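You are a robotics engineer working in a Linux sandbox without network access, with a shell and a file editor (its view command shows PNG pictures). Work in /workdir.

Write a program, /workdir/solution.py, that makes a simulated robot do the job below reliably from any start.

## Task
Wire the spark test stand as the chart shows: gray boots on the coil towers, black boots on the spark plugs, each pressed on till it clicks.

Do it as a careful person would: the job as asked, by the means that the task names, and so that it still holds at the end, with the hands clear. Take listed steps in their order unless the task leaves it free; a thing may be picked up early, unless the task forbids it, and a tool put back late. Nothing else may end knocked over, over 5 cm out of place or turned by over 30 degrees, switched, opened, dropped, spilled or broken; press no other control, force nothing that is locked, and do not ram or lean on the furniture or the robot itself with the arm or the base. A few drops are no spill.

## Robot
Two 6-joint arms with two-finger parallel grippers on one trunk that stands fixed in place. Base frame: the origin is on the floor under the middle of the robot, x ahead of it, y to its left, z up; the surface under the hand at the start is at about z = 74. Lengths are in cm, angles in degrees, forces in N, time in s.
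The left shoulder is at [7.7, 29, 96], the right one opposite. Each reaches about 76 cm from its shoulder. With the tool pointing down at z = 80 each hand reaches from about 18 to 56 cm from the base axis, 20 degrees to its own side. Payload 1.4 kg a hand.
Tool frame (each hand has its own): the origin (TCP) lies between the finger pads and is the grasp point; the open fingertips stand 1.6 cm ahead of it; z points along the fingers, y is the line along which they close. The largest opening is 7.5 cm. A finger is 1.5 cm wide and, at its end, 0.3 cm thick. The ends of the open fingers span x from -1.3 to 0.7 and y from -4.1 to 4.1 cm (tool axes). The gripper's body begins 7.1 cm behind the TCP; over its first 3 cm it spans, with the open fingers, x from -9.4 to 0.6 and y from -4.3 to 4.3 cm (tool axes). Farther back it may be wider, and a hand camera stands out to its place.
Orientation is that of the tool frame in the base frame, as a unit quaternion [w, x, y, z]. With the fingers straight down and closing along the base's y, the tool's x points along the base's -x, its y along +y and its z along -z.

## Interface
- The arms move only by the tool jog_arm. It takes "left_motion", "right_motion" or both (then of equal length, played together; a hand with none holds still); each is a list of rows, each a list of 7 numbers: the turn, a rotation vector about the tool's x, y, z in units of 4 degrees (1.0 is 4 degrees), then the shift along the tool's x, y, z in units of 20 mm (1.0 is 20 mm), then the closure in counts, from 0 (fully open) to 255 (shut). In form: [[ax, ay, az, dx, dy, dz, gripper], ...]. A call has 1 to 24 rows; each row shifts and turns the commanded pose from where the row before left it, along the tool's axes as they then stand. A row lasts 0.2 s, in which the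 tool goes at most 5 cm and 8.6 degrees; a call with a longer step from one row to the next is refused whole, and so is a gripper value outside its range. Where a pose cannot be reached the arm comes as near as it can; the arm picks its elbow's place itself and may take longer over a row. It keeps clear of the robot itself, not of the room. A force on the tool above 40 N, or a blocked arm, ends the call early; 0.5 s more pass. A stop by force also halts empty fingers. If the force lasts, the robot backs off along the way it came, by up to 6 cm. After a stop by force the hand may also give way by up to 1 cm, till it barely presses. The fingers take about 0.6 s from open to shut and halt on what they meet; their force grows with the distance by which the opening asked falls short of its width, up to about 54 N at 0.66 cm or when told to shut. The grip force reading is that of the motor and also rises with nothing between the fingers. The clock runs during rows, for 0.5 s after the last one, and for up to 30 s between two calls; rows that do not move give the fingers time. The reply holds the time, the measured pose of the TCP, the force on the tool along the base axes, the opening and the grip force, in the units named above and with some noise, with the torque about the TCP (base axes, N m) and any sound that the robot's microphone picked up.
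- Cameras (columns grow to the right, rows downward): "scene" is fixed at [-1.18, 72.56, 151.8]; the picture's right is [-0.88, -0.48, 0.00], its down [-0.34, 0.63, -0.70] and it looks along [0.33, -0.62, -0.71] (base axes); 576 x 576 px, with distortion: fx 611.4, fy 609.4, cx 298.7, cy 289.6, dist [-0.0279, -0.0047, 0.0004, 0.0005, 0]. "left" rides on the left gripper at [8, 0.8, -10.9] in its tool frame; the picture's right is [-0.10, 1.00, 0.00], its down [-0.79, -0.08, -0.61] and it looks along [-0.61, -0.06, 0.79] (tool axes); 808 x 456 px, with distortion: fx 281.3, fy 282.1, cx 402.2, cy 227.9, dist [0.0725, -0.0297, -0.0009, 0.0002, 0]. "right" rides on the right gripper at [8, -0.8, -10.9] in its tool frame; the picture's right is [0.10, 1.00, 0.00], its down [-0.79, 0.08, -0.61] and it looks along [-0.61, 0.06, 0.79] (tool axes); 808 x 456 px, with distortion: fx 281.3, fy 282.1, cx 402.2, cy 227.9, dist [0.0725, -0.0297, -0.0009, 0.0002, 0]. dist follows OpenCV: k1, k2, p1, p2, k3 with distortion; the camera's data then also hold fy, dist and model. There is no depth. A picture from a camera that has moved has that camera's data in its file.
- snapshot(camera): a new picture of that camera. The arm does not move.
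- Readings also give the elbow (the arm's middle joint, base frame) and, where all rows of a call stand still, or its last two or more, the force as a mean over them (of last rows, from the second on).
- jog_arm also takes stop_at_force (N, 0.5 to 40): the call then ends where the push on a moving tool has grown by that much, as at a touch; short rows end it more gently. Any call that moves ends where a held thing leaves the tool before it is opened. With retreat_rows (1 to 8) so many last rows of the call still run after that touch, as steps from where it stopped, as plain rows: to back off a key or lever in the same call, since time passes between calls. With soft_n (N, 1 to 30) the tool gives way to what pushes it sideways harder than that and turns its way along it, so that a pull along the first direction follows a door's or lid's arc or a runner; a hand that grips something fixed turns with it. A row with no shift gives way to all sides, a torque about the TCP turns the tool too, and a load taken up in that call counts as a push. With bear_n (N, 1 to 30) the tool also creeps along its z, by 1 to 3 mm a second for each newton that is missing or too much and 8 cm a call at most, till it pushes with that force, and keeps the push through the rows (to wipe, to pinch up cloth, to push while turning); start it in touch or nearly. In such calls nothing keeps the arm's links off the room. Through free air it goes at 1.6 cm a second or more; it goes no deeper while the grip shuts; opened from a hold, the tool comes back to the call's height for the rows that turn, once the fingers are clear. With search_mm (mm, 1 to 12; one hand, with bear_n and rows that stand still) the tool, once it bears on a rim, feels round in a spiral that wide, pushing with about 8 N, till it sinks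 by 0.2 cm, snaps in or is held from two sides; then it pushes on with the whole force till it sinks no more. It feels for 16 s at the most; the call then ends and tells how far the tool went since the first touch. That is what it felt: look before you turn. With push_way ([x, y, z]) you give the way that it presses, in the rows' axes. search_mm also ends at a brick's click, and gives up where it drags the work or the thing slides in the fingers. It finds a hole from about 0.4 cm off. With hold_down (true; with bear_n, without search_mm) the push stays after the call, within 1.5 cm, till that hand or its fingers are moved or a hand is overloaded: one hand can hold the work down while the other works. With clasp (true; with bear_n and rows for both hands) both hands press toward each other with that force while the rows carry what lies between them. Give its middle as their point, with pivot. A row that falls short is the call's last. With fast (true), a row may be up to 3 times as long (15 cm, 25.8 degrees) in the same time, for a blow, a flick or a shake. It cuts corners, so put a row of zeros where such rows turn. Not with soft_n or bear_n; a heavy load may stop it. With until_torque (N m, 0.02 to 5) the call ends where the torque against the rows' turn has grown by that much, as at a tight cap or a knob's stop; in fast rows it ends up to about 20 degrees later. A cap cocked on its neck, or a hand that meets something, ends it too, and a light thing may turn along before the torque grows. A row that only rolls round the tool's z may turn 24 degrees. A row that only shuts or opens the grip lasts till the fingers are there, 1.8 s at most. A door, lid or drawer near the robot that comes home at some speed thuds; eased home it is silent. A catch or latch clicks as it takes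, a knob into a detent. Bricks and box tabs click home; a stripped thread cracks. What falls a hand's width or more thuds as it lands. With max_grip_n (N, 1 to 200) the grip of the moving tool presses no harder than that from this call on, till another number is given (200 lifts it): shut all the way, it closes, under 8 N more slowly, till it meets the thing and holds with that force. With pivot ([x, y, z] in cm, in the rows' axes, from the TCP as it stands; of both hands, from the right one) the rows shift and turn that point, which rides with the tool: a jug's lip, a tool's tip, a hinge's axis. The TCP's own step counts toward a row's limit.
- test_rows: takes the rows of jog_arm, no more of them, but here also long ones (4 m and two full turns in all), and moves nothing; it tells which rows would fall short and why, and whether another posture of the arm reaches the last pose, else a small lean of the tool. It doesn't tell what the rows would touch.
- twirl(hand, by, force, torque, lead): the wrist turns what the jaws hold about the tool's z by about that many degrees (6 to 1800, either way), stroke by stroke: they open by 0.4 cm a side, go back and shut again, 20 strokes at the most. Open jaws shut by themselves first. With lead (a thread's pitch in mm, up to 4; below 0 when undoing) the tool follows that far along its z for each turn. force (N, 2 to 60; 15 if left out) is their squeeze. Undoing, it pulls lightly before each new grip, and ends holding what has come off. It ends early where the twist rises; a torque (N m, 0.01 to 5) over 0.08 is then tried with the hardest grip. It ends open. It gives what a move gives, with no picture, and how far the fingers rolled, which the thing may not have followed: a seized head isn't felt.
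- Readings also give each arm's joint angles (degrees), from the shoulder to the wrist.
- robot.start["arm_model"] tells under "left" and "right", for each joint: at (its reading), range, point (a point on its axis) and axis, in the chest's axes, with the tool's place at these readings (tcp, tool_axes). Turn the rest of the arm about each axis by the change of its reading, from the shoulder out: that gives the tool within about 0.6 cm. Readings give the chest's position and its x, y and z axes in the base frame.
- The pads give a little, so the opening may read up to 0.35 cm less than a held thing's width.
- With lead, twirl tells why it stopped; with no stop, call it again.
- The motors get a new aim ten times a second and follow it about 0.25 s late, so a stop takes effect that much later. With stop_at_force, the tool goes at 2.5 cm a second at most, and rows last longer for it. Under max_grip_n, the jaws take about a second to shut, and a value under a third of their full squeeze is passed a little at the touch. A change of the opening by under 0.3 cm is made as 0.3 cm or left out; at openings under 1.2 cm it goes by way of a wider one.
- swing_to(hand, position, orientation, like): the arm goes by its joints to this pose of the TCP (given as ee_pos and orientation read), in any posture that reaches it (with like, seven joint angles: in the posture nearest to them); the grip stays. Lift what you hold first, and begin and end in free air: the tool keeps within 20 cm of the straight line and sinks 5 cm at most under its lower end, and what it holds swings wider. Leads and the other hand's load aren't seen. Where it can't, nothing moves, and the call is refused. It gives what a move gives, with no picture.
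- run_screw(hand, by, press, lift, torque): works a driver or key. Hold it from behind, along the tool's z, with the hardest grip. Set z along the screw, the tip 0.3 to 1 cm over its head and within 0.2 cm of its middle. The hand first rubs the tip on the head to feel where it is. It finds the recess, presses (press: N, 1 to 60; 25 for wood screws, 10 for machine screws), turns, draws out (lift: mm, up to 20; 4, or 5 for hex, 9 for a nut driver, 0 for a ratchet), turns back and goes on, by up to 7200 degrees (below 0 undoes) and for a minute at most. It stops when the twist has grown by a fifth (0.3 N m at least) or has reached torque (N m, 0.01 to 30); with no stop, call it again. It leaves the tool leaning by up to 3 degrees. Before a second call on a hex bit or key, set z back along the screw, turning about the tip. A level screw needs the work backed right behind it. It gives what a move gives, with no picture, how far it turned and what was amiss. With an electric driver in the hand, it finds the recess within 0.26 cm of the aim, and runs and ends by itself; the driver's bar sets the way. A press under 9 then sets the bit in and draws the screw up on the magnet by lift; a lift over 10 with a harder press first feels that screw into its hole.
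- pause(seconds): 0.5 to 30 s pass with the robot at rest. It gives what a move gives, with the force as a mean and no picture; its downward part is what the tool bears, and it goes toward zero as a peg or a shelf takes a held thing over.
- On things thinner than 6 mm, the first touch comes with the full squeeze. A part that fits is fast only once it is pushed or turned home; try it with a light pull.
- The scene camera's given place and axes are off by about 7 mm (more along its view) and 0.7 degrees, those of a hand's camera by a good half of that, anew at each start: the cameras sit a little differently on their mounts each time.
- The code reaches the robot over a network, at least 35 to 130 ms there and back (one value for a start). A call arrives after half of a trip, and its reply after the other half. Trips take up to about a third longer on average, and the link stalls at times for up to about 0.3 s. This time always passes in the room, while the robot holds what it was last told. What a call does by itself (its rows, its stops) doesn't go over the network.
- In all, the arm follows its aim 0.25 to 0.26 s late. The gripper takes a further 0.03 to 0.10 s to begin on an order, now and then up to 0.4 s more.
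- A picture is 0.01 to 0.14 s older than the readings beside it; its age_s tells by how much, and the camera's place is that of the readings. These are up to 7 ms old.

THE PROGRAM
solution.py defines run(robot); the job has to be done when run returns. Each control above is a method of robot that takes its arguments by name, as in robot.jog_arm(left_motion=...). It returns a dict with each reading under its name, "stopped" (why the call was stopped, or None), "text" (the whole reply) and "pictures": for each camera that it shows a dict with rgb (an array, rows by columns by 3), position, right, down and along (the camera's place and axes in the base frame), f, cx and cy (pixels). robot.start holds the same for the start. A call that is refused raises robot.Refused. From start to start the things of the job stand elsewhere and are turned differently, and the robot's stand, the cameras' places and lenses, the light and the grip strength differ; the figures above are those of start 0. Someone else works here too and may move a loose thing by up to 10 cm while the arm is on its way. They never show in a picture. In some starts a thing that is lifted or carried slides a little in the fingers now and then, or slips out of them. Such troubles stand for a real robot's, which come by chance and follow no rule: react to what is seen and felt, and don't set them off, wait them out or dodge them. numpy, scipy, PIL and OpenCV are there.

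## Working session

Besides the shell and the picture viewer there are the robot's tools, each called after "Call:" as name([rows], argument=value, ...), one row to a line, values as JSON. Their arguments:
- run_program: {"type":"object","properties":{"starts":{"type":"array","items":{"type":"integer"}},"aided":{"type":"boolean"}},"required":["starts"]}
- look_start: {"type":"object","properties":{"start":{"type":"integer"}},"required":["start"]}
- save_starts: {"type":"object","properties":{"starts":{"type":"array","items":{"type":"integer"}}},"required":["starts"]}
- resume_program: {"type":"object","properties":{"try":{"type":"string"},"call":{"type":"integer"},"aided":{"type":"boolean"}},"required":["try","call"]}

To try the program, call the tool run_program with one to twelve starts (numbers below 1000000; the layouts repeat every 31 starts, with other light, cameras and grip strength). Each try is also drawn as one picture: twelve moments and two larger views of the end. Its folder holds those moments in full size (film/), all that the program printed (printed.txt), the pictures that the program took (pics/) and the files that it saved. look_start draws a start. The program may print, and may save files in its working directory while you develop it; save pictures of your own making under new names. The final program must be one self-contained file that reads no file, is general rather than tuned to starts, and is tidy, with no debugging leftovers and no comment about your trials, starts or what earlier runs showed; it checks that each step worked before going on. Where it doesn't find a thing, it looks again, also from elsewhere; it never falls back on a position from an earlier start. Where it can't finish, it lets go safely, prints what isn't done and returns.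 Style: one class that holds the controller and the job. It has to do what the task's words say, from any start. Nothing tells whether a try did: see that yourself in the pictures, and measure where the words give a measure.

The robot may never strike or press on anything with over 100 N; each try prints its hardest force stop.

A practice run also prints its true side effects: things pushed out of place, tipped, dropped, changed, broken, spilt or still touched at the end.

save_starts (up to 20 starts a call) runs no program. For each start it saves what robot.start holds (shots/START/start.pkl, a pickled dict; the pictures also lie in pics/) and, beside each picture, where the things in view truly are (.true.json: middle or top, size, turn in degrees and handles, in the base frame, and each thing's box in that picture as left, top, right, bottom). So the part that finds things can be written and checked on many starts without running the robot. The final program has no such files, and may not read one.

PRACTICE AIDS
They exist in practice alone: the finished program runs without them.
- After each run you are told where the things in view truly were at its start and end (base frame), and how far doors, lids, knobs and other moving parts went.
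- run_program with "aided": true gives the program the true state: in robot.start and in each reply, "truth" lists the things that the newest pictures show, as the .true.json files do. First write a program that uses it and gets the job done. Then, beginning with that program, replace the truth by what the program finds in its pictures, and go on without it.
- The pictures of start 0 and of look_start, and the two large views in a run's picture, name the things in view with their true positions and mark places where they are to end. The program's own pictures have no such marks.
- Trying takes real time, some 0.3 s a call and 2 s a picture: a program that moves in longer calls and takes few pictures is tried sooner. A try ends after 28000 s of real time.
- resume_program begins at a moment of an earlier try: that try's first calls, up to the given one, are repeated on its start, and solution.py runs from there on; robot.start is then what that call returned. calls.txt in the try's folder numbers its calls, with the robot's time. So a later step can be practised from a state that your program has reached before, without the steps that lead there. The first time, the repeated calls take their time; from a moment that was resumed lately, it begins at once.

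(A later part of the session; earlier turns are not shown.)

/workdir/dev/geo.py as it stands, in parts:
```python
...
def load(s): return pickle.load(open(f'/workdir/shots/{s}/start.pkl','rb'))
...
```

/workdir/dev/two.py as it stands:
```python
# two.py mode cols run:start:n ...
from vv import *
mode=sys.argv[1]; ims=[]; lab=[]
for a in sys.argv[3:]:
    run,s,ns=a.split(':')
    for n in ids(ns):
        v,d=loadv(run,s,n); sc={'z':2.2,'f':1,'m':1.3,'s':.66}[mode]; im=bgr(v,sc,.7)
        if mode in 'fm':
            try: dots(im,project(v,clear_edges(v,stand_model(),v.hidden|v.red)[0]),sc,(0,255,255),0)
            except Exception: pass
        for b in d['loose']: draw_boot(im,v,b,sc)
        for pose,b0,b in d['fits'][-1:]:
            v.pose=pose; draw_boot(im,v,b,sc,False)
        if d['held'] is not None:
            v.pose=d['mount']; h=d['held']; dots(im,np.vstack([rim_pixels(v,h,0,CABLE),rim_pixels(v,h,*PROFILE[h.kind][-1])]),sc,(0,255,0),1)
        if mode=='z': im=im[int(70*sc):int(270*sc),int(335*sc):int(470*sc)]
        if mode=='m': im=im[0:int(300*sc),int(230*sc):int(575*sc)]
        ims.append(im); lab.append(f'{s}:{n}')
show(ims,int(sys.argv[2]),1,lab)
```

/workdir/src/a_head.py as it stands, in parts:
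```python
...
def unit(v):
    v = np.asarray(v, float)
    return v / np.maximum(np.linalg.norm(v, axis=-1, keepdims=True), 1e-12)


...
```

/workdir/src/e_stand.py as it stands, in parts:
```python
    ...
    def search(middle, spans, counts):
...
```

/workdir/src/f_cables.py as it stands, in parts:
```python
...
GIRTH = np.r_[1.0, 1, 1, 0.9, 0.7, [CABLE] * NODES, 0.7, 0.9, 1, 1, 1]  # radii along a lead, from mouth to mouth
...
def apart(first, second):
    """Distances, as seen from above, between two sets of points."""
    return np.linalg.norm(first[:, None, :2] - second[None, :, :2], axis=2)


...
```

```bash
cd /workdir/dev; cat > t81.py <<'EOF'
exec(open('/workdir/dev/off.py').read())
import glob,re
def cross(lead, other):
    distance, lower = apart(lead.points, other.points), other.points[:, 2] - lead.points[:, 2:]
    darker, out = other.glow[:, None] - lead.glow[:, :, None], []
    w1,w2=(unit(np.gradient(l.points*[1,1,0],axis=0)+1e-9) for l in (lead,other))
    for i, j in np.argwhere((distance == minimum_filter(distance, 7)) & (distance < 0.75) & (abs(lower) < 3.5)):
        near = (distance < 1.7) & np.outer(*(abs(np.arange(len(GIRTH)) - node) < 3 for node in (i, j)))
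        s=lower[i, j] / 1.5+20 * np.nansum(darker[:, near]) / (np.isfinite(darker[:, near]).sum() + 5)
        out.append((i,j,s,abs(np.cross(w1[i],w2[j])[2]),np.isfinite(darker[:, near]).sum()))
    return out
for f in sorted(glob.glob('/workdir/runs/03[1-9]_*/leads*.pkl')):
    L=pickle.load(open(f,'rb')); m=re.search(r'runs/(\d+)_start(\d+)/leads(\d+)',f)
    b=L['best']
    if not hasattr(b,'glow'): continue
    cs=[(cross(b,o),len(o.boots)) for o in L['lying']]
    cs=[c for c in cs if c[0] and max(x[2] for x in c[0])>-1.0]
    if cs: print(m.group(1),m.group(2),'L%d'%(int(m.group(2))%31),m.group(3),'top' if getattr(b,'on_top',0) else '', ' | '.join(f'e{e} '+' '.join(f'{s:+.1f}[{i},{j} s{a:.1f} n{n}]' for i,j,s,a,n in c if not (s==0 and a<.05)) for c,e in cs))
EOF
python t81.py | sort -k3,3V -s | cut -c1-230
```

```text
031 310 L0 026  e2 -0.7[48,46 s0.8 n0]
031 310 L0 156  e2 -0.9[17,42 s0.1 n54] +0.4[23,36 s0.3 n49]
034 465 L0 026  e2 +0.0[46,46 s1.0 n0]
034 466 L1 150  e2 -0.9[28,36 s0.6 n32]
035 497 L1 175 top e2 -0.5[10,14 s0.2 n32] -3.3[20,27 s1.0 n48] -2.1[44,42 s0.7 n28]
033 436 L2 047  e1 -0.7[33,35 s0.1 n57] +0.1[41,43 s0.1 n61]
033 436 L2 052  e1 +0.5[46,4 s0.1 n8] +0.3[47,3 s0.0 n2]
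033 436 L2 057  e2 -2.8[26,17 s1.0 n17] +0.4[33,39 s0.4 n34] +0.1[38,44 s0.1 n28]
033 436 L2 075  e2 -0.0[4,46 s0.1 n2] +0.1[11,41 s0.1 n32] -0.3[18,34 s0.3 n11] +0.0[27,26 s0.3 n0]
037 529 L2 145  e1 +0.0[20,8 s0.1 n32] +0.1[28,15 s0.3 n38] -0.0[33,20 s0.1 n32]
037 529 L2 172  e2 +0.3[39,28 s1.0 n53]
031 313 L3 008  e2 -0.7[19,43 s0.2 n73] +1.0[23,39 s0.6 n72]
033 438 L4 029  e1 -0.1[15,49 s0.6 n26] -4.0[22,7 s1.0 n49]
033 438 L4 174  e2 -0.7[2,46 s0.9 n0] -3.9[8,8 s0.8 n69]
037 531 L4 127  e2 -0.7[12,50 s0.2 n4] -3.7[23,7 s1.0 n45]
034 475 L10 146  e2 +1.7[14,30 s0.2 n55] -4.4[35,20 s0.8 n60] -3.1[43,38 s0.6 n51]
034 475 L10 151  e1 +0.6[5,50 s0.4 n0] | e1 -0.4[50,3 s0.8 n0]
035 506 L10 148  e2 -0.2[12,31 s0.5 n56] +1.1[17,26 s0.7 n51] -3.9[35,19 s0.8 n55] -2.9[44,38 s0.6 n48]
033 449 L15 027  e2 -0.8[0,36 s0.5 n0] -2.9[9,22 s0.8 n60]
031 326 L16 157  e1 +0.7[24,29 s0.2 n38] -0.2[34,17 s0.0 n32] -2.3[46,4 s0.1 n10] -2.2[47,3 s0.0 n2] | e1 -0.5[7,16 s0.0 n46]
031 326 L16 182  e1 -0.9[35,17 s0.0 n26] +1.1[43,9 s0.1 n32] -0.0[46,4 s0.0 n2]
033 451 L17 067  e2 -3.1[12,28 s0.9 n28] -0.9[42,22 s0.1 n26]
031 328 L18 059  e2 -0.8[50,38 s0.8 n0]
031 328 L18 078  e2 -0.8[0,13 s0.8 n0]
031 328 L18 083  e2 +0.6[3,47 s0.0 n2] +0.6[4,46 s0.1 n8] -0.2[9,42 s0.1 n38] -2.4[17,34 s0.0 n38] -5.4[21,30 s0.7 n9]
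031 328 L18 101  e2 +0.8[3,47 s0.0 n1] +0.3[4,46 s0.1 n5] -0.1[8,43 s0.0 n32] -1.9[16,35 s0.1 n35] -1.8[21,30 s0.4 n14] -0.2[46,4 s0.2 n4] -0.3[47,3 s0.0 n1]
035 516 L20 262  e2 +1.0[19,23 s1.0 n45] -4.6[35,16 s0.8 n17]
032 83 L21 013  e2 -0.2[8,41 s0.1 n64] -0.6[13,36 s0.3 n64] -4.3[22,20 s1.0 n64] -3.9[34,13 s0.8 n51] +0.0[46,46 s1.0 n0]
034 486 L21 120  e2 +0.1[16,39 s0.6 n37] -3.1[27,30 s0.9 n32]
033 456 L22 008  e2 -0.5[23,46 s0.1 n17]
037 549 L22 131 top e2 -0.8[0,24 s0.8 n0]
033 459 L25 008  e2 +0.0[12,27 s0.0 n30] -2.4[42,16 s0.7 n32]
035 521 L25 009  e2 -2.4[9,15 s0.8 n32] -0.3[40,27 s0.1 n43]
037 552 L25 010  e2 -2.7[10,16 s0.7 n72] -0.1[40,27 s0.1 n38]
037 552 L25 062 top e2 -0.2[45,45 s0.6 n17]
031 337 L27 077  e2 -3.6[15,37 s1.0 n28] -2.0[19,17 s0.7 n32] +2.3[30,23 s1.0 n30] -2.9[36,33 s0.8 n32]
033 461 L27 062  e2 -5.6[15,36 s1.0 n28] -2.0[19,17 s0.7 n34] +2.7[30,23 s1.0 n32] -1.7[36,33 s0.9 n30]
033 461 L27 092  e2 -0.6[4,46 s0.7 n2] +1.9[8,8 s0.5 n38] -0.6[9,40 s0.6 n36] +1.2[45,8 s0.1 n18] -1.9[45,41 s0.1 n22] +0.0[46,4 s0.1 n0] -2.8[46,45 s0.9 n2]
033 461 L27 097  e1 +1.8[8,8 s0.5 n36] +6.2[46,8 s0.5 n32] +0.3[47,44 s0.5 n18]
037 554 L27 144  e2 +2.3[17,19 s0.7 n48] -2.0[24,30 s0.9 n54] +3.3[33,36 s0.9 n50] +5.4[37,15 s1.0 n42]
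034 493 L28 008  e2 -0.2[45,19 s0.4 n27]
035 524 L28 008  e2 -0.1[34,45 s0.3 n36]
037 555 L28 130  e2 -0.5[40,30 s0.0 n48]
031 340 L30 026  e2 -1.7[23,40 s0.9 n60] +1.5[29,9 s0.1 n55]
031 340 L30 146  e2 -2.6[10,11 s1.0 n37] +0.7[17,39 s1.0 n28] -3.5[33,32 s1.0 n30] -3.6[40,17 s1.0 n30]
033 464 L30 138  e2 -2.7[10,11 s1.0 n45] +1.6[17,39 s1.0 n28] -3.1[33,33 s1.0 n28] -4.3[39,17 s1.0 n30]
037 557 L30 044  e2 -2.6[10,11 s0.9 n32] +0.2[18,39 s1.0 n30] -0.8[33,32 s1.0 n30] -2.5[40,18 s1.0 n32]
037 557 L30 084 top e2 -0.2[3,47 s0.0 n7] -0.8[4,46 s0.0 n13] +0.4[46,4 s0.1 n15] +0.1[47,3 s0.0 n13]
037 557 L30 143  e2 +0.4[22,41 s0.2 n45] -0.4[28,12 s0.9 n56]
```

```bash
cd /workdir; grep -n "UNCROSS\|crossed True\|NOTE" runs/037_*/log.txt | grep -v 557 | cut -c1-200; grep -n "== op" runs/037_start531/log.txt | head -12;  grep -n "== op" runs/037_start529/log.txt | head -5
```

```text
runs/037_start529/log.txt:142:    # NOTE c156 look 35 the boot wouldn't go on
runs/037_start530/log.txt:742:    # NOTE c605 look 126 the fingers didn't get down beside the boot
runs/037_start530/log.txt:1105:    # LEAD look 193 g[  4.84 -24.3    0.92] yaw136 up4 m0.94 wing 1 crossed True ends 2 others 0
runs/037_start530/log.txt:1114:    # NOTE c905 look 195 the boot isn't where it was seen
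runs/037_start530/log.txt:1128:    # LEAD look 199 g[  4.89 -24.27   0.83] yaw134 up1 m0.93 wing 1 crossed True ends 2 others 0
runs/037_start531/log.txt:365:    # NOTE c265 look 71 the boot wouldn't go on
runs/037_start542/log.txt:364:    # NOTE c296 look 70 the fingers missed the cable
runs/037_start549/log.txt:1049:    # LEAD look 190 g[ 15.92 -30.21   0.97] yaw115 up-1 m0.97 wing 1 crossed True ends 2 others 0
runs/037_start554/log.txt:812:    # LEAD look 144 g[ -0.9  -31.23   0.69] yaw137 up12 m0.91 wing -1 crossed True ends 2 others 1
9:== op 0 D->D c10 t20 real 22
69:== op 1 D->5 c54 t93 real 147
135:== op 2 C->C c105 t164 real 246
195:== op 3 C->4 c153 t238 real 385
263:== op 4 B->B c208 t318 real 518
369:== op 5 B->B c269 t390 real 648
458:== op 6 B->3 c338 t503 real 817
502:== op 7 A->A c374 t551 real 899
564:== op 8 B->2 c423 t628 real 1026
611:== op 9 C->1 c463 t674 real 1096
658:== op 10 D->3 c502 t718 real 1167
699:== op 11 E->E c534 t753 real 1236
9:== op 0 D->D c10 t20 real 24
69:== op 1 D->5 c56 t92 real 150
145:== op 2 D->5 c161 t210 real 380
190:== op 3 C->C c197 t257 real 476
248:== op 4 C->4 c244 t328 real 584
```

```bash
cd /workdir; sed -n 69,165p runs/037_start529/log.txt | cut -c1-190; echo; sed -n 263,400p runs/037_start531/log.txt | cut -c1-190
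```

```text
== op 1 D->5 c56 t92 real 150
    travel c57 t95 l [-2.41  8.25 11.55] y-0 l0 p-0 err [-0.04  0.   -0.02] q [25. 36. 86. 60. 91. 26.]
    look 15 c58 l share 0.88 at [-2.3   8.4  11.51] y-0 l-0 p0 corr [ 0.15  0.15 -0.02] [ 0.24 -0.22  0.21] gap 3.22 cpu 2.4
    travel c59 t99 l [-3.86 10.25 11.55] y-60 l0 p-0 err [ 0.01 -0.06  0.12] q [ 30.  31.  93.  57.  91. -29.]
    look 16 c60 l share 0.82 at [-3.81 10.23 11.68] y-60 l-0 p0 corr [0.04 0.05 0.01] [-0.25 -0.07  0.2 ] gap 3.22 cpu 1.4
    loose b[-2.97 11.93  0.83] yaw32 up1 m1.04; g[-6.62 25.06  0.91] yaw-91 up-3 m0.96; g[17.05 16.33  1.2 ] yaw-109 up4 m0.82; b[20.95 14.72  0.97] yaw-109 up1 m0.82
    # BLACK look 16 b[-2.97 11.93  0.83] yaw32 up1 m1.04
    plan b[-2.97 11.93  0.83] yaw32 up1 m1.04 -> left cost 0.16 grip [2.58 0.   0.93] y-0 l0 p13 cpu 0.6
    plan b[-2.97 11.93  0.83] yaw32 up1 m1.04 -> left cost 0.16 grip [2.58 0.   0.93] y-0 l0 p13 cpu 0.6
    travel c62 t106 l [-3.03 11.89  6.76] y32 l0 p14 err [-0.01 -0.15 -0.02] q [ 23.  27. 111.  36. 102.  55.]
    look 17 c63 l share 0.83 at [-3.09 11.8   6.8 ] y32 l0 p14 corr [-0.05  0.07  0.06] [ 0.09 -0.23 -0.14] gap 2.92 cpu 1.5
    plan b[-3.03 11.91  0.89] yaw32 up1 m1.04 -> left cost 0.13 grip [2.82 0.   0.9 ] y-0 l0 p17 cpu 0.1
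    reach c64 [-2.87 12.01  3.99] y32 l0 p18 [-0.01 -0.1   0.02] F [-0.2, -0.4, 1.5]
    look 18 c65 l share 0.82 at [-2.8  12.07  3.96] y32 l-0 p17 corr [ 0.08  0.17 -0.05] [0.04 0.02 0.2 ] gap 2.92 cpu 2.7
    reach c66 [-2.85 12.01  1.8 ] y32 l0 p18 [-0.01 -0.03  0.04] F [0.0, 0.8, 1.2]
    look 19 c67 l share 0.89 at [-2.84 11.99  1.83] y32 l-0 p17 corr [ 0.02  0.01 -0.01] [-0.01  0.03 -0.04] gap 2.92 cpu 1.8
    boot b[-3.03 11.9   0.91] yaw33 up1 m0.98 
    squeeze gap 1.66 50.3
    follow c69 [-2.96 11.9   5.69] y32 l-0 p18 F [1.4, 0.9, -1.6] gap 1.66
    follow c70 [ 1.98 -1.93 14.34] y-0 l1 p16 F [-1.4, 1.0, 1.6] gap 1.61
    travel c70 t116 l [ 2.25 -2.   14.26] y0 l0 p16 err [-0.27  0.07  0.08] q [ 37.  44.  65.  60. 100.  37.]
    look 20 c71 l share 0.82 at [ 2.01 -1.83 14.23] y-0 l1 p15 corr [ 0.03  0.1  -0.12] [ 0.17  0.02 -0.08] gap 1.61 cpu 2.2
    held moved 0.37 grip [ 3.46 -0.04  1.13] y1 l0 p-3 mouth [ 4.   -1.81 13.7 ] 
    reach c73 [ 2.89 -2.04 11.48] y1 l0 p-3 [ 3.33 -2.11 -0.15] [ 2.45 -1.47 -1.31] F [4.5, -2.9, -2.3]
    reach c77 [ 3.59 -2.04 11.48] y1 l0 p-3 [ 2.62 -1.74 -0.95] [ 2.51 -1.8  -0.88] [ 2.62 -1.64 -0.84] [ 2.44 -1.66 -1.05] F [2.0, -1.7, -1.9]
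    look 21 c78 l share 0.76 at [ 5.91 -3.82 10.25] y0 l-5 p5 corr [-0.12 -0.12 -0.18] [ 0.13  0.29 -0.09] gap 1.61 cpu 1.4
    held moved 0.04 grip [ 3.45 -0.04  1.13] y1 l0 p-4 mouth [ 7.79 -3.88  9.4 ] 
    reach c82 [ 3.58 -2.04 11.48] y1 l0 p-4 [ 2.9  -1.94 -0.58] [ 2.69 -1.91 -1.08] [ 2.73 -1.91 -1.11] [ 2.69 -1.83 -1.11] F [3.0, -3.4, 1.2]
    look 22 c83 l share 0.74 at [ 6.11 -3.94 10.4 ] y0 l-6 p5 corr [-0.16 -0.07  0.02] [-0.21  0.08 -0.02] gap 1.61 cpu 1.6
    held moved 0.02 grip [ 3.44 -0.03  1.13] y1 l0 p-5 mouth [ 8.01 -4.    9.58] 
    reach c87 [ 3.57 -2.03 11.48] y1 l0 p-5 [ 2.52 -1.94 -1.2 ] [ 2.53 -1.92 -1.23] [ 2.6  -1.85 -1.2 ] [ 2.51 -1.74 -1.22] F [2.8, -7.0, 2.6]
    look 23 c88 l share 0.73 at [ 5.99 -3.81 10.31] y0 l-6 p4 corr [-0.09 -0.03  0.05] [-0.05  0.1  -0.04] gap 1.61 cpu 1.5
    held moved 0.05 grip [ 3.47 -0.03  1.13] y1 l0 p-4 mouth [ 7.84 -3.89  9.44] 
    reach c90 [ 2.9  -2.03 11.68] y1 l0 p-4 [ 2.73 -1.92 -0.68] [ 3.04 -2.04 -1.09] F [1.2, -1.7, 0.8]
    reach c94 [ 3.6  -2.03 11.68] y1 l0 p-4 [ 2.4  -1.97 -1.14] [ 2.5  -1.85 -1.13] [ 2.65 -1.91 -1.04] [ 2.69 -1.89 -1.06] F [-6.2, -1.1, 0.9]
    look 24 c95 l share 0.75 at [ 6.28 -3.88 10.63] y0 l-7 p6 corr [-0.01  0.04  0.01] [-0.04 -0.16 -0.01] gap 1.61 cpu 1.6
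    held moved 0.02 grip [ 3.46 -0.04  1.13] y1 l0 p-3 mouth [ 8.14 -3.95  9.78] 
    reach c99 [ 3.59 -2.04 11.68] y1 l0 p-3 [ 2.7 -1.8 -1. ] [ 2.74 -1.73 -0.96] [ 2.81 -1.81 -0.95] [ 2.78 -1.74 -0.93] F [-0.7, -3.3, 3.0]
    look 25 c100 l share 0.74 at [ 6.43 -3.81 10.73] y0 l-6 p6 corr [ 0.05 -0.03 -0.01] [ 0.08  0.06 -0.05] gap 1.61 cpu 1.4
    held moved 0.01 grip [ 3.46 -0.04  1.13] y1 l0 p-3 mouth [ 8.29 -3.88  9.88] 
    reach c104 [ 3.59 -2.04 11.68] y1 l0 p-3 [ 2.69 -1.73 -1.  ] [ 2.56 -1.57 -0.99] [ 2.64 -1.62 -0.91] [ 2.79 -1.73 -0.67] F [1.7, -6.0, 1.9]
    look 26 c105 l share 0.73 at [ 6.41 -3.77 10.96] y0 l-6 p6 corr [ 0.02 -0.   -0.05] [-0.15 -0.12  0.11] gap 1.61 cpu 1.6
    held moved 0.01 grip [ 3.46 -0.04  1.13] y1 l0 p-3 mouth [ 8.28 -3.84 10.13] 
    reach c107 [ 2.89 -2.04 11.28] y1 l0 p-3 [ 2.99 -2.15 -0.52] [ 3.17 -2.14 -0.97] F [6.4, -3.0, -0.2]
    reach c111 [ 3.59 -2.04 11.28] y1 l0 p-3 [ 2.54 -2.03 -1.02] [ 2.57 -1.99 -1.01] [ 2.58 -1.99 -1.03] [ 2.58 -1.97 -1.03] F [-2.2, -4.7, 2.2]
    look 27 c112 l share 0.77 at [ 6.01 -3.97 10.3 ] y0 l-6 p5 corr [-0.15  0.04  0.04] [ 0.09 -0.01 -0.02] gap 1.61 cpu 1.6
    held moved 0.01 grip [ 3.46 -0.03  1.13] y1 l0 p-3 mouth [ 7.87 -4.04  9.43] 
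    reach c116 [ 3.59 -2.03 11.28] y1 l0 p-3 [ 2.55 -1.89 -0.94] [ 2.56 -1.85 -0.94] [ 2.58 -1.86 -0.87] [ 2.58 -1.84 -0.9 ] F [-0.4, -6.2, 3.9]
    look 28 c117 l share 0.73 at [ 6.11 -3.9  10.4 ] y-0 l-6 p6 corr [-0.05 -0.02  0.01] [-0.02  0.12 -0.07] gap 1.61 cpu 1.6
    held moved 0.01 grip [ 3.47 -0.03  1.13] y0 l0 p-3 mouth [ 7.97 -3.97  9.54] 
    reach c121 [ 3.6  -2.03 11.28] y0 l0 p-3 [ 2.59 -1.82 -0.79] [ 2.35 -1.68 -0.85] [ 2.35 -1.68 -0.84] [ 2.56 -1.77 -0.78] F [-2.3, -6.4, 6.6]
    look 29 c122 l share 0.73 at [ 6.19 -3.83 10.51] y0 l-6 p5 corr [ 0.03 -0.03  0.  ] [ 0.    0.02 -0.06] gap 1.61 cpu 1.6
    held moved 0.02 grip [ 3.46 -0.03  1.13] y1 l0 p-3 mouth [ 8.05 -3.91  9.64] 
    reach c124 [ 2.89 -2.03 11.88] y1 l0 p-3 [ 2.33 -1.73 -0.62] [ 2.41 -1.7  -0.47] F [3.3, -3.2, -1.4]
    reach c128 [ 3.59 -2.03 11.88] y1 l0 p-3 [ 1.99 -1.74 -0.38] [ 2.14 -1.63 -0.99] [ 2.33 -1.62 -0.59] [ 2.3  -1.62 -0.89] F [0.5, -4.0, 1.6]
    look 30 c129 l share 0.73 at [ 6.03 -3.61 10.96] y0 l-6 p5 corr [ 0.14  0.04 -0.03] [-0.   -0.07  0.16] gap 1.61 cpu 1.6
    held moved 0.01 grip [ 3.46 -0.04  1.13] y1 l0 p-3 mouth [ 7.88 -3.68 10.08] 
    reach c133 [ 3.59 -2.04 11.88] y1 l0 p-3 [ 2.91 -2.16 -0.18] [ 2.08 -1.43 -1.22] [ 2.41 -1.26 -0.52] [ 2.36 -1.32 -0.6 ] F [0.1, -3.8, -1.1]
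    look 31 c134 l share 0.72 at [ 6.   -3.38 11.24] y-0 l-5 p5 corr [ 0.04 -0.03 -0.04] [ 0.04 -0.02 -0.08] gap 1.61 cpu 1.7
    held moved 0.01 grip [ 3.46 -0.04  1.13] y1 l0 p-3 mouth [ 7.85 -3.44 10.36] 
    reach c138 [ 3.59 -2.04 11.88] y1 l0 p-3 [ 2.56 -1.25 -0.51] [ 2.85 -1.72 -0.46] [ 2.7  -1.71 -1.06] [ 2.67 -1.71 -0.61] F [2.2, -5.5, 2.0]
    look 32 c139 l share 0.76 at [ 6.22 -3.69 11.27] y0 l-6 p6 corr [-0.04  0.06 -0.  ] [-0.04 -0.04  0.09] gap 1.61 cpu 2.3
    held moved 0.02 grip [ 3.45 -0.04  1.13] y1 l0 p-3 mouth [ 8.1  -3.75 10.43] 
    reach c141 [ 2.88 -2.04 11.08] y1 l0 p-3 [ 2.9  -2.05 -0.51] [ 2.8  -2.08 -0.95] F [-3.1, 1.5, 1.7]
    reach c145 [ 3.58 -2.04 11.08] y1 l0 p-3 [ 2.49 -2.03 -0.8 ] [ 2.37 -1.92 -1.07] [ 2.74 -1.94 -0.62] [ 2.21 -1.6  -1.29] F [-0.1, -4.1, 2.1]
    look 33 c146 l share 0.74 at [ 5.91 -3.78 10.1 ] y0 l-5 p4 corr [ 0.12 -0.14  0.31] [-0.23 -0.32 -0.06] gap 1.61 cpu 2.2
    held moved 0.01 grip [ 3.46 -0.03  1.13] y1 l0 p-3 mouth [ 7.75 -3.83  9.21] 
    reach c150 [ 3.59 -2.03 11.08] y1 l0 p-3 [ 2.78 -2.2  -0.49] [ 2.51 -2.01 -0.77] [ 2.53 -2.08 -0.74] [ 2.52 -2.01 -0.76] F [-3.7, -6.1, 2.5]
    look 34 c151 l share 0.75 at [ 5.82 -4.   10.1 ] y0 l-6 p5 corr [-0.3   0.04 -0.23] [ 0.07  0.23 -0.03] gap 1.61 cpu 1.6
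    held moved 0.05 grip [ 3.48 -0.03  1.13] y0 l0 p-2 mouth [ 7.62 -4.08  9.16] 
    reach c155 [ 3.61 -2.03 11.08] y0 l0 p-2 [ 2.44 -1.89 -0.74] [ 2.6  -1.97 -0.65] [ 2.55 -1.95 -0.7 ] [ 2.55 -1.97 -0.69] F [-3.1, -4.0, 3.6]
    look 35 c156 l share 0.75 at [ 6.15 -3.95 10.36] y-0 l-6 p6 corr [-0.01  0.06 -0.03] [ 0.17  0.17 -0.06] gap 1.61 cpu 2.0
    held moved 0.10 grip [ 3.44 -0.04  1.13] y1 l0 p-4 mouth [ 8.05 -4.02  9.54] 
    # NOTE c156 look 35 the boot wouldn't go on
    reach c160 [-4.39 11.5   4.35] y32 l-1 p17 [-0.14  0.13 -0.06] F [5.0, -1.7, -2.6]
    reach c161 [-4.53 11.62  7.29] y32 l-1 p17 [-0.17  0.   -0.12] F [0.9, 0.7, -2.1]
== op 2 D->5 c161 t210 real 380
    travel c162 t213 l [-2.41  8.25 11.55] y-0 l0 p-0 err [-0.01 -0.09  0.14] q [25. 36. 85. 61. 91. 27.]
    look 36 c163 l share 0.88 at [-2.35  8.18 11.69] y0 l0 p0 corr [0.07 0.03 0.  ] [ 0.19 -0.25  0.03] gap 3.2 cpu 1.6
    travel c164 t217 l [-3.86 10.25 11.55] y-60 l0 p-0 err [-0.04 -0.04  0.1 ] q [ 30.  31.  93.  57.  91. -29.]
    look 37 c165 l share 0.79 at [-3.82 10.16 11.7 ] y-59 l-0 p0 corr [ 0.07 -0.04  0.04] [-0.17  0.02  0.31] gap 3.2 cpu 2.2
    loose b[-2.96 12.25  0.93] yaw33 up0 m1.04; g[-6.58 25.01  0.88] yaw-90 up-4 m0.96; g[17.77 16.34  1.09] yaw-90 up1 m0.85; b[21.05 14.74  0.88] yaw-107 up-1 m0.85; b[12.24 25.3   0.66] y
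    # BLACK look 37 b[-2.96 12.25  0.93] yaw33 up0 m1.04
    plan b[-2.96 12.25  0.93] yaw33 up0 m1.04 -> left cost 0.15 grip [2.52 0.   0.9 ] y-0 l0 p17 cpu 0.3
    plan b[-2.96 12.25  0.93] yaw33 up0 m1.04 -> left cost 0.15 grip [2.52 0.   0.9 ] y-0 l0 p17 cpu 0.3
    travel c167 t225 l [-3.06 12.18  6.82] y33 l0 p17 err [-0.06 -0.09 -0.1 ] q [ 24.  25. 114.  33. 105.  57.]
    look 38 c168 l share 0.83 at [-3.18 12.15  6.76] y33 l-0 p17 corr [-0.06  0.05  0.04] [ 0.11 -0.26 -0.03] gap 2.9 cpu 1.4
    plan b[-3.03 12.19  0.89] yaw33 up1 m1.04 -> left cost 0.15 grip [2.52 0.   0.9 ] y-0 l0 p17 cpu 0.2
    reach c169 [-3.12 12.13  3.99] y33 l0 p18 [ 0.02 -0.04 -0.03] F [-0.5, -0.8, 1.9]
    look 39 c170 l share 0.81 at [-3.04 12.13  3.96] y33 l-0 p17 corr [ 0.05  0.03 -0.  ] [ 0.05  0.01 -0.03] gap 2.9 cpu 1.4
    reach c171 [-3.1  12.14  1.8 ] y33 l0 p18 [-0.02 -0.05 -0.  ] F [-3.5, 1.3, 0.5]
    look 40 c172 l share 0.88 at [-3.07 12.16  1.78] y33 l-0 p18 corr [ 0.05  0.07 -0.02] [-0.1   0.02 -0.01] gap 2.9 cpu 2.3
    boot b[-3.02 12.18  0.88] yaw33 up1 m0.98 
    squeeze gap 1.66 49.7
    follow c174 [-3.2  12.07  5.53] y33 l-0 p18 F [-0.5, -0.7, -1.3] gap 1.66
    follow c175 [ 1.87 -1.79 14.3 ] y-0 l0 p17 F [-0.5, 1.6, 1.9] gap 1.66
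    travel c175 t235 l [ 1.97 -2.   14.24] y0 l0 p17 err [-0.1   0.21  0.06] q [ 37.  42.  68.  58. 101.  37.]

== op 4 B->B c208 t318 real 518
    travel c209 t323 l [-4.81 25.58 15.35] y-90 l0 p-0 err [ 0.05 -0.05 -0.03] q [ 44.   8. 116.  58.  91. -48.]
    look 49 c210 l share 0.85 at [-4.69 25.35 15.32] y-90 l0 p0 corr [ 0.08 -0.19 -0.  ] [-0.14  0.16 -0.03] gap 2.95 cpu 2.1
    travel c211 t327 l [15.19 25.58 15.35] y-90 l0 p-0 err [-0.15  0.08  0.08] q [ 26.  44.  63.  75.  91. -65.]
    look 50 c212 l share 0.95 at [15.   25.43 15.39] y-89 l0 p0 corr [-0.04 -0.23 -0.03] [-0.17 -0.2   0.18] gap 2.95 cpu 1.4
    travel c213 t330 l [13.19 39.58 15.35] y-90 l0 p-0 err [-0.09 -0.1  -0.22] q [  9.  30.  87.  66.  91. -82.]
    look 51 c214 l share -1.00 at [13.1  39.48 15.13] y-90 l-0 p0 corr [0. 0. 0.] [0. 0. 0.] gap 2.95 cpu 1.3
    travel c215 t334 l [-4.81 39.58 15.35] y-90 l0 p-0 err [ 0.06 -0.07 -0.15] q [ 16.  -8. 132.  58.  91. -76.]
    look 52 c216 l share -1.00 at [-4.75 39.51 15.2 ] y-90 l0 p0 corr [0. 0. 0.] [0. 0. 0.] gap 2.95 cpu 1.8
    loose b[15.41 23.72  0.43] yaw-89 up-1 m1.04; g[10.9  24.31  0.94] yaw-90 up2 m1.04; g[22.   23.66  0.77] yaw-79 up1 m1.04; b[26.47 24.07  0.4 ] yaw-78 up-1 m1.04
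    plan g[22.   23.66  0.77] yaw-79 up1 m1.04 -> left cost 0.00 grip [1.92 0.   0.9 ] y-0 l0 p17 cpu 0.2
    plan g[10.9  24.31  0.94] yaw-90 up2 m1.04 -> left cost 0.50 grip [1.92 0.   0.9 ] y-0 l0 p17 cpu 0.1
    # LEAD look 52 g[10.9  24.31  0.94] yaw-90 up2 m1.04 wing 1 crossed False ends 2 others 1
    plan g[10.9  24.31  0.94] yaw-90 up2 m1.04 -> left cost 0.50 grip [1.92 0.   0.9 ] y-0 l0 p17 cpu 0.1
    plan g[10.9  24.31  0.94] yaw-90 up2 m1.04 -> left cost 0.50 grip [1.92 0.   0.9 ] y-0 l0 p17 cpu 0.1
    travel c218 t343 l [10.9  24.69  6.83] y-90 l0 p19 err [-0.05  0.04  0.12] q [ 23.  34.  98.  42.  74. -68.]
    look 53 c219 l share 0.95 at [10.96 24.59  7.01] y-90 l0 p19 corr [ 0.11 -0.14  0.06] [-0.04 -0.12  0.07] gap 3.25 cpu 1.4
    plan g[11.15 24.12  0.96] yaw-89 up-0 m1.04 -> left cost 2.11 grip [2.14 0.   0.85] y-0 l0 p22 cpu 0.2
    reach c220 [11.15 24.07  4.02] y-89 l0 p22 [0.1  0.1  0.02] F [-5.3, 1.3, 1.5]
    look 54 c221 l share 0.90 at [11.08 23.92  4.01] y-89 l0 p22 corr [-0.17 -0.24 -0.02] [-0.06 -0.02 -0.05] gap 3.25 cpu 1.5
    reach c222 [11.11 24.12  1.88] y-89 l0 p21 [-0.   -0.01  0.06] F [-2.1, 0.0, 1.4]
    look 55 c223 l share 0.80 at [11.12 24.06  1.93] y-89 l-0 p21 corr [ 0.01 -0.05 -0.01] [ 0.03 -0.01  0.02] gap 3.25 cpu 1.4
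    boot g[11.11 24.21  1.05] yaw-89 up-1 m1.04 
    squeeze gap 1.2 52.9
    follow c225 [11.25 24.15  5.77] y-89 l0 p21 F [2.7, -1.7, -1.2] gap 1.2
    follow c226 [-6.09 25.83 24.77] y-75 l-0 p23 F [1.7, -1.0, 1.0] gap 1.2
    travel c226 t354 l [-5.96 25.87 24.88] y-74 l0 p22 err [-0.13 -0.04 -0.11] q [ 35. -13. 114.  64.  77. -40.]
    follow c228 [-4.76 18.08  6.67] y-0 l-0 p23 F [1.1, -1.2, -0.5] gap 1.2
    follow c229 [-2.42 10.01  5.56] y0 l7 p22 F [-1.7, 2.1, 0.1] gap 1.73
    travel c229 t364 l [-3.27  9.89  4.63] y-0 l7 p22 err [0.84 0.12 0.92] q [ 58.  36. 101.  39. 114.  53.]
    look 56 c230 l share 0.91 at [-2.51 10.12  5.61] y0 l7 p22 corr [-0.09  0.1   0.05] [-0.    0.09 -0.05] gap 1.73 cpu 1.7
    held moved 0.09 grip [2.13 0.01 0.82] y-0 l0 p24 mouth [-0.46 10.22  4.75] 
      !! call 231 None ["left hand out of reach, approached as far as the arm can: row 1 (row 1: the arm would meet the robot's body; short by 1.0 cm and 1.0 degrees)"]
    reach c231 [-3.37  9.91  4.57] y-0 l7 p23 [0.66 0.17 0.76] F [-1.2, 3.5, 1.6]
      !! call 232 None ["left hand out of reach, approached as far as the arm can: row 1 (row 1: the arm would meet the robot's body; short by 0.8 cm and 1.0 degrees)"]
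    reach c232 [-2.67  9.91  4.57] y-0 l7 p23 [-0.04  0.17  0.77] F [0.0, 1.9, 0.9]
    look 57 c233 l share 0.94 at [-2.57 10.15  5.35] y0 l7 p22 corr [0.14 0.07 0.  ] [0.03 0.08 0.27] gap 1.9 cpu 1.6
    held moved 0.00 grip [2.13 0.02 0.82] y-0 l0 p24 mouth [-0.52 10.26  4.49] 
      !! call 234 None ["left hand out of reach, approached as far as the arm can: row 1 (row 1: the arm would meet the robot's body; short by 0.8 cm and 1.0 degrees)"]
    reach c234 [-2.67  9.92  4.57] y-0 l7 p24 [0.1  0.23 0.77] F [-0.5, 1.7, 1.5]
    look 58 c235 l share 0.93 at [-2.56 10.16  5.34] y0 l7 p22 corr [ 0.01  0.01 -0.  ] [-0.01 -0.   -0.02] gap 1.9 cpu 1.6
    held moved 0.01 grip [2.13 0.02 0.82] y-0 l0 p23 mouth [-0.5  10.26  4.5 ] 
      !! call 236 None ["left hand out of reach, approached as far as the arm can: row 1 (row 1: the arm would meet the robot's body; short by 0.8 cm and 1.0 degrees)"]
    reach c236 [-2.67  9.92  4.57] y-0 l7 p23 [0.11 0.24 0.77] F [-0.9, 1.5, 1.0]
    look 59 c237 l share 0.93 at [-2.57 10.16  5.35] y0 l7 p22 corr [-0.  0.  0.] [-0.01  0.05 -0.  ] gap 1.9 cpu 2.0
    held moved 0.01 grip [2.12 0.02 0.82] y-0 l0 p23 mouth [-0.5  10.26  4.5 ] 
      !! call 238 None ["left hand out of reach, approached as far as the arm can: row 1 (row 1: the arm would meet the robot's body; short by 1.0 cm and 1.0 degrees)"]
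    reach c238 [-3.38  9.92  4.77] y-0 l7 p23 [0.81 0.24 0.57] F [-0.2, 1.1, 0.5]
      !! call 239 None ["left hand out of reach, approached as far as the arm can: row 1 (row 1: the arm would meet the robot's body; short by 0.5 cm and 1.0 degrees)"]
    reach c239 [-2.68  9.92  4.77] y-0 l7 p23 [0.11 0.24 0.57] F [-0.8, 1.9, 0.0]
    look 60 c240 l share 0.94 at [-2.57 10.16  5.35] y0 l7 p22 corr [-0. -0.  0.] [ 0.01  0.02 -0.  ] gap 1.9 cpu 1.9
    held moved 0.01 grip [2.12 0.02 0.81] y-0 l0 p23 mouth [-0.5  10.26  4.51] 
      !! call 241 None ["left hand out of reach, approached as far as the arm can: row 1 (row 1: the arm would meet the robot's body; short by 0.6 cm and 1.0 degrees)"]
    reach c241 [-2.68  9.92  4.77] y-0 l7 p23 [0.11 0.24 0.58] F [0.1, 1.0, 1.4]
    look 61 c242 l share 0.93 at [-2.57 10.16  5.36] y0 l7 p22 corr [-0.    0.    0.01] [0.01 0.02 0.  ] gap 1.9 cpu 1.8
    held moved 0.01 grip [2.12 0.02 0.81] y-0 l0 p23 mouth [-0.51 10.26  4.51] 
      !! call 243 None ["left hand out of reach, approached as far as the arm can: row 1 (row 1: the arm would meet the robot's body; short by 0.6 cm and 1.0 degrees)"]
    reach c243 [-2.68  9.92  4.77] y-0 l7 p23 [0.11 0.24 0.58] F [-0.7, 1.6, -0.1]
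    look 62 c244 l share 0.94 at [-2.58 10.15  5.34] y0 l7 p22 corr [-0.   -0.01 -0.  ] [ 0.   -0.01  0.  ] gap 1.9 cpu 2.3
    held moved 0.01 grip [2.11 0.02 0.81] y-0 l0 p23 mouth [-0.5  10.26  4.51] 
      !! call 245 None ["left hand out of reach, approached as far as the arm can: row 1 (row 1: the arm would meet the robot's body; short by 1.3 cm and 1.0 degrees)"]
    reach c245 [-3.39  9.92  4.37] y-0 l7 p23 [0.81 0.23 0.98] F [-0.4, 0.0, 1.2]
      !! call 246 None ["left hand out of reach, approached as far as the arm can: row 1 (row 1: the arm would meet the robot's body; short by 1.1 cm and 1.0 degrees)"]
    reach c246 [-2.69  9.92  4.37] y-0 l7 p23 [0.11 0.23 0.98] F [-0.5, 1.2, -0.4]
    look 63 c247 l share 0.95 at [-2.57 10.16  5.33] y0 l7 p22 corr [ 0.01  0.01 -0.02] [-0.01 -0.05 -0.04] gap 1.9 cpu 2.2
    held moved 0.00 grip [2.11 0.02 0.81] y-0 l0 p23 mouth [-0.5  10.26  4.5 ] 
      !! call 248 None ["left hand out of reach, approached as far as the arm can: row 1 (row 1: the arm would meet the robot's body; short by 1.0 cm and 1.0 degrees)"]
    reach c248 [-2.69  9.92  4.37] y-0 l7 p23 [0.12 0.24 0.96] F [-0.3, 1.3, 1.5]
    look 64 c249 l share 0.94 at [-2.57 10.15  5.32] y0 l7 p23 corr [ 0.   -0.01 -0.01] [ 0.01 -0.04  0.  ] gap 1.9 cpu 2.3
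    held moved 0.00 grip [2.12 0.02 0.81] y-0 l0 p23 mouth [-0.5  10.25  4.49] 
      !! call 250 None ["left hand out of reach, approached as far as the arm can: row 1 (row 1: the arm would meet the robot's body; short by 1.0 cm and 1.0 degrees)"]
    reach c250 [-2.68  9.92  4.37] y-0 l7 p23 [0.11 0.23 0.95] F [0.5, 0.8, 0.5]
    look 65 c251 l share 0.94 at [-2.57 10.15  5.32] y0 l7 p23 corr [-0.   -0.   -0.01] [-0.01 -0.03  0.  ] gap 1.9 cpu 1.9
    held moved 0.01 grip [2.12 0.02 0.82] y-0 l0 p23 mouth [-0.51 10.25  4.48] 
      !! call 252 None ["left hand out of reach, approached as far as the arm can: row 1 (row 1: the arm would meet the robot's body; short by 0.9 cm and 1.0 degrees)"]
    reach c252 [-3.38  9.92  4.97] y-0 l7 p23 [0.8  0.23 0.34] F [-1.0, 0.6, -0.3]
      !! call 253 None ["left hand out of reach, approached as far as the arm can: row 1 (row 1: the arm would meet the robot's body; short by 0.4 cm and 1.0 degrees)"]
    reach c253 [-2.68  9.92  4.97] y-0 l7 p23 [0.1  0.23 0.34] F [-1.3, 1.3, 1.1]
    look 66 c254 l share 0.93 at [-2.58 10.14  5.33] y0 l7 p22 corr [-0.01 -0.01  0.01] [0.01 0.03 0.02] gap 1.9 cpu 1.8
    held moved 0.00 grip [2.12 0.02 0.82] y-0 l0 p23 mouth [-0.51 10.24  4.49] 
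      !! call 255 None ["left hand out of reach, approached as far as the arm can: row 1 (row 1: the arm would meet the robot's body; short by 0.5 cm and 1.0 degrees)"]
    reach c255 [-2.68  9.92  4.97] y-0 l7 p23 [0.1  0.22 0.35] F [0.2, 1.0, 0.8]
    look 67 c256 l share 0.93 at [-2.59 10.14  5.31] y0 l7 p23 corr [-0.01 -0.   -0.01] [-0.   -0.04  0.01] gap 1.9 cpu 1.9
    held moved 0.00 grip [2.12 0.02 0.82] y-0 l0 p23 mouth [-0.52 10.24  4.47] 
      !! call 257 None ["left hand out of reach, approached as far as the arm can: row 1 (row 1: the arm would meet the robot's body; short by 0.4 cm and 1.0 degrees)"]
    reach c257 [-2.68  9.92  4.97] y-0 l7 p23 [0.08 0.22 0.34] F [0.3, 1.1, 1.0]
    look 68 c258 l share 0.93 at [-2.6  10.14  5.31] y0 l7 p23 corr [-0.  0. -0.] [-0.    0.01 -0.01] gap 1.9 cpu 1.6
    held moved 0.00 grip [2.12 0.02 0.82] y-0 l0 p23 mouth [-0.53 10.25  4.47] 
      !! call 259 None ["left hand out of reach, approached as far as the arm can: row 1 (row 1: the arm would meet the robot's body; short by 1.3 cm and 1.0 degrees)"]
    reach c259 [-3.38  9.92  4.17] y-0 l7 p23 [0.78 0.22 1.14] F [0.2, 1.5, 0.1]
      !! call 260 None ["left hand out of reach, approached as far as the arm can: row 1 (row 1: the arm would meet the robot's body; short by 1.2 cm and 1.0 degrees)"]
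    reach c260 [-2.68  9.92  4.17] y-0 l7 p23 [0.08 0.22 1.14] F [0.6, 0.5, 0.0]
    look 69 c261 l share 0.93 at [-2.6  10.14  5.31] y0 l7 p23 corr [-0.01 -0.    0.  ] [ 0.    0.01 -0.01] gap 1.9 cpu 1.8
    held moved 0.00 grip [2.12 0.02 0.82] y-0 l0 p23 mouth [-0.54 10.24  4.47] 
      !! call 262 None ["left hand out of reach, approached as far as the arm can: row 1 (row 1: the arm would meet the robot's body; short by 1.2 cm and 1.0 degrees)"]
    reach c262 [-2.68  9.92  4.17] y-0 l7 p23 [0.07 0.22 1.14] F [0.1, 1.0, -0.2]
    look 70 c263 l share 0.93 at [-2.6  10.14  5.31] y0 l7 p23 corr [ 0. -0. -0.] [-0.   -0.01 -0.01] gap 1.9 cpu 1.6
    held moved 0.00 grip [2.12 0.02 0.81] y-0 l0 p23 mouth [-0.53 10.24  4.47] 
      !! call 264 None ["left hand out of reach, approached as far as the arm can: row 1 (row 1: the arm would meet the robot's body; short by 1.2 cm and 1.0 degrees)"]
    reach c264 [-2.68  9.92  4.17] y-0 l7 p23 [0.08 0.22 1.14] F [0.9, 0.4, 0.3]
    look 71 c265 l share 0.93 at [-2.6  10.14  5.31] y0 l7 p23 corr [ 0.  0. -0.] [-0.01  0.   -0.01] gap 1.9 cpu 1.7
    held moved 0.00 grip [2.12 0.02 0.82] y-0 l0 p23 mouth [-0.53 10.24  4.46] 
    # NOTE c265 look 71 the boot wouldn't go on
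      !! call 266 None ["left hand out of reach, approached as far as the arm can: row 1 (row 1: the arm would meet the robot's body; short by 0.9 cm and 0.0 degrees)"]
    reach c268 [-3.55  9.86  7.56] y0 l7 p23 [-0.11  0.05 -0.14] F [0.2, 2.6, -1.5]
    reach c269 [-3.66  9.91 10.42] y-0 l7 p23 [-0.19  0.04 -0.18] F [0.6, -0.4, -1.4]
== op 5 B->B c269 t390 real 648
      !! swing 271
    travel c271 t396 l [-4.81 25.58 15.35] y-90 l0 p-0 err [ 0.08 -0.02 -0.01] q [ 44.   8. 116.  58.  91. -48.]
    look 72 c272 l share 0.84 at [-4.66 25.36 15.35] y-90 l0 p0 corr [ 0.07 -0.2   0.01] [-0.16  0.09 -0.04] gap 3.2 cpu 1.7
    travel c273 t400 l [15.19 25.58 15.35] y-90 l0 p-0 err [-0.14  0.13  0.03] q [ 26.  44.  62.  76.  91. -66.]
    look 73 c274 l share 0.91 at [15.04 25.45 15.31] y-90 l0 p0 corr [-0.01 -0.27 -0.07] [-0.15 -0.09  0.01] gap 3.2 cpu 1.5
    travel c275 t403 l [13.19 39.58 15.35] y-90 l0 p-0 err [-0.09 -0.05  0.11] q [  9.  29.  87.  66.  91. -82.]
    look 74 c276 l share -1.00 at [13.1  39.53 15.45] y-90 l0 p-0 corr [0. 0. 0.] [0. 0. 0.] gap 3.2 cpu 1.6
    travel c277 t406 l [-4.81 39.58 15.35] y-90 l0 p-0 err [-0.02  0.   -0.08] q [ 16.  -8. 132.  58.  91. -76.]
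    look 75 c278 l share -1.00 at [-4.83 39.58 15.26] y-90 l-0 p-0 corr [0. 0. 0.] [0. 0. 0.] gap 3.2 cpu 1.3
    loose g[-2.27 10.2   1.39] yaw-3 up-1 m1.04; g[22.09 23.56  0.66] yaw-79 up2 m1.04; b[26.54 24.    0.31] yaw-78 up-1 m1.04; b[-3.71 19.79  0.59] yaw24 up-0 m1.03; b[-19.59  14.63   0.9 ]
    plan g[22.09 23.56  0.66] yaw-79 up2 m1.04 -> left cost 0.00 grip [1.92 0.   0.9 ] y-0 l0 p17 cpu 0.1
    plan g[-2.27 10.2   1.39] yaw-3 up-1 m1.04 -> left cost 1.60 grip [1.38 0.   0.93] y-0 l0 p13 cpu 0.2
    # LEAD look 75 g[-2.27 10.2   1.39] yaw-3 up-1 m1.04 wing 1 crossed False ends 2 others 1
    plan g[-2.27 10.2   1.39] yaw-3 up-1 m1.04 -> left cost 1.60 grip [1.38 0.   0.93] y-0 l0 p13 cpu 0.2
    # PINCHPLAN cost 2.14 [-10.34  17.07   2.  ] y-140 l-10 p36
    plan g[-2.27 10.2   1.39] yaw-3 up-1 m1.04 -> left cost 1.63 grip [ 1.49 -0.08  0.66] y-0 l7 p9 cpu 0.1
    plan g[-2.27 10.2   1.39] yaw-3 up-1 m1.04 -> left cost 1.63 grip [ 1.49 -0.08  0.66] y-0 l7 p9 cpu 0.1
    travel c280 t416 l [-2.82  9.53  7.02] y-3 l7 p8 err [-0.19  0.05  0.15] q [ 54.  40.  88.  54. 102.  48.]
    look 76 c281 l share 0.89 at [-3.06  9.63  7.18] y-3 l7 p8 corr [-0.05  0.05  0.02] [0.02 0.13 0.15] gap 3.2 cpu 2.3
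    plan g[-1.93 10.38  1.32] yaw1 up5 m1.03 -> left cost 2.04 grip [1.51 0.   0.98] y-0 l0 p5 cpu 0.2
    reach c283 [-2.8  10.37  4.43] y1 l0 p10 [-0.1   0.15 -0.03] [ 0.03 -0.02  0.05] F [-0.7, 0.3, 1.0]
    look 77 c284 l share 0.80 at [-2.78 10.41  4.46] y1 l0 p10 corr [ 0.    0.07 -0.02] [ 0.08 -0.22 -0.11] gap 3.2 cpu 1.8
    reach c286 [-2.41 10.33  2.01] y2 l0 p13 [ 0.05 -0.14  0.16] [ 0.03  0.01 -0.05] F [0.2, 0.1, 1.1]
    look 78 c287 l share 0.97 at [-2.34 10.34  1.97] y2 l-0 p13 corr [0.04 0.   0.01] [-0.14  0.03 -0.03] gap 3.2 cpu 2.0
    boot g[-1.48 10.33  1.04] yaw2 up8 m1.04 
    squeeze gap 1.25 52.9
    follow c289 [-2.94 10.02  5.74] y1 l-1 p13 F [0.7, -0.3, -1.5] gap 1.85
    # LAY (1, 0.0)
    follow c291 [-0.91 26.65 23.02] y-90 l0 p5 F [2.3, -1.9, 0.4] gap 1.95
    travel c291 t432 l [-1.   26.72 23.12] y-90 l0 p5 err [ 0.09 -0.07 -0.09] q [ 36.   7.  99.  74.  87. -56.]
    follow c292 [-2.86 26.72  2.68] y-90 l0 p5 F [-0.2, 0.5, 1.2] gap 1.95
```

```bash
cd /workdir/dev; python two.py f 2 037:529:19,20,21,24 037:531:53,55,57,75 >/dev/null 2>&1; grep -n "^ *7[0-8] \|^7[0-8]" ../runs/037_start529/calls.txt | cut -c1-300 | head; ls ../runs/037_start529/film
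```

```text
70:70 116.2 s jog_arm
71:71 116.4 s snapshot
72:72 119.1 s jog_arm
73:73 120.1 s jog_arm
74:74 121.2 s jog_arm
75:75 122.2 s jog_arm
76:76 123.2 s jog_arm
77:77 124.3 s jog_arm
78:78 124.4 s snapshot
700:700 977.6 s jog_arm
00_0s.png
01_55s.png
02_102s.png
03_163s.png
04_255s.png
05_397s.png
06_550s.png
07_718s.png
08_889s.png
09_1099s.png
10_1357s.png
11_1648s.png
```

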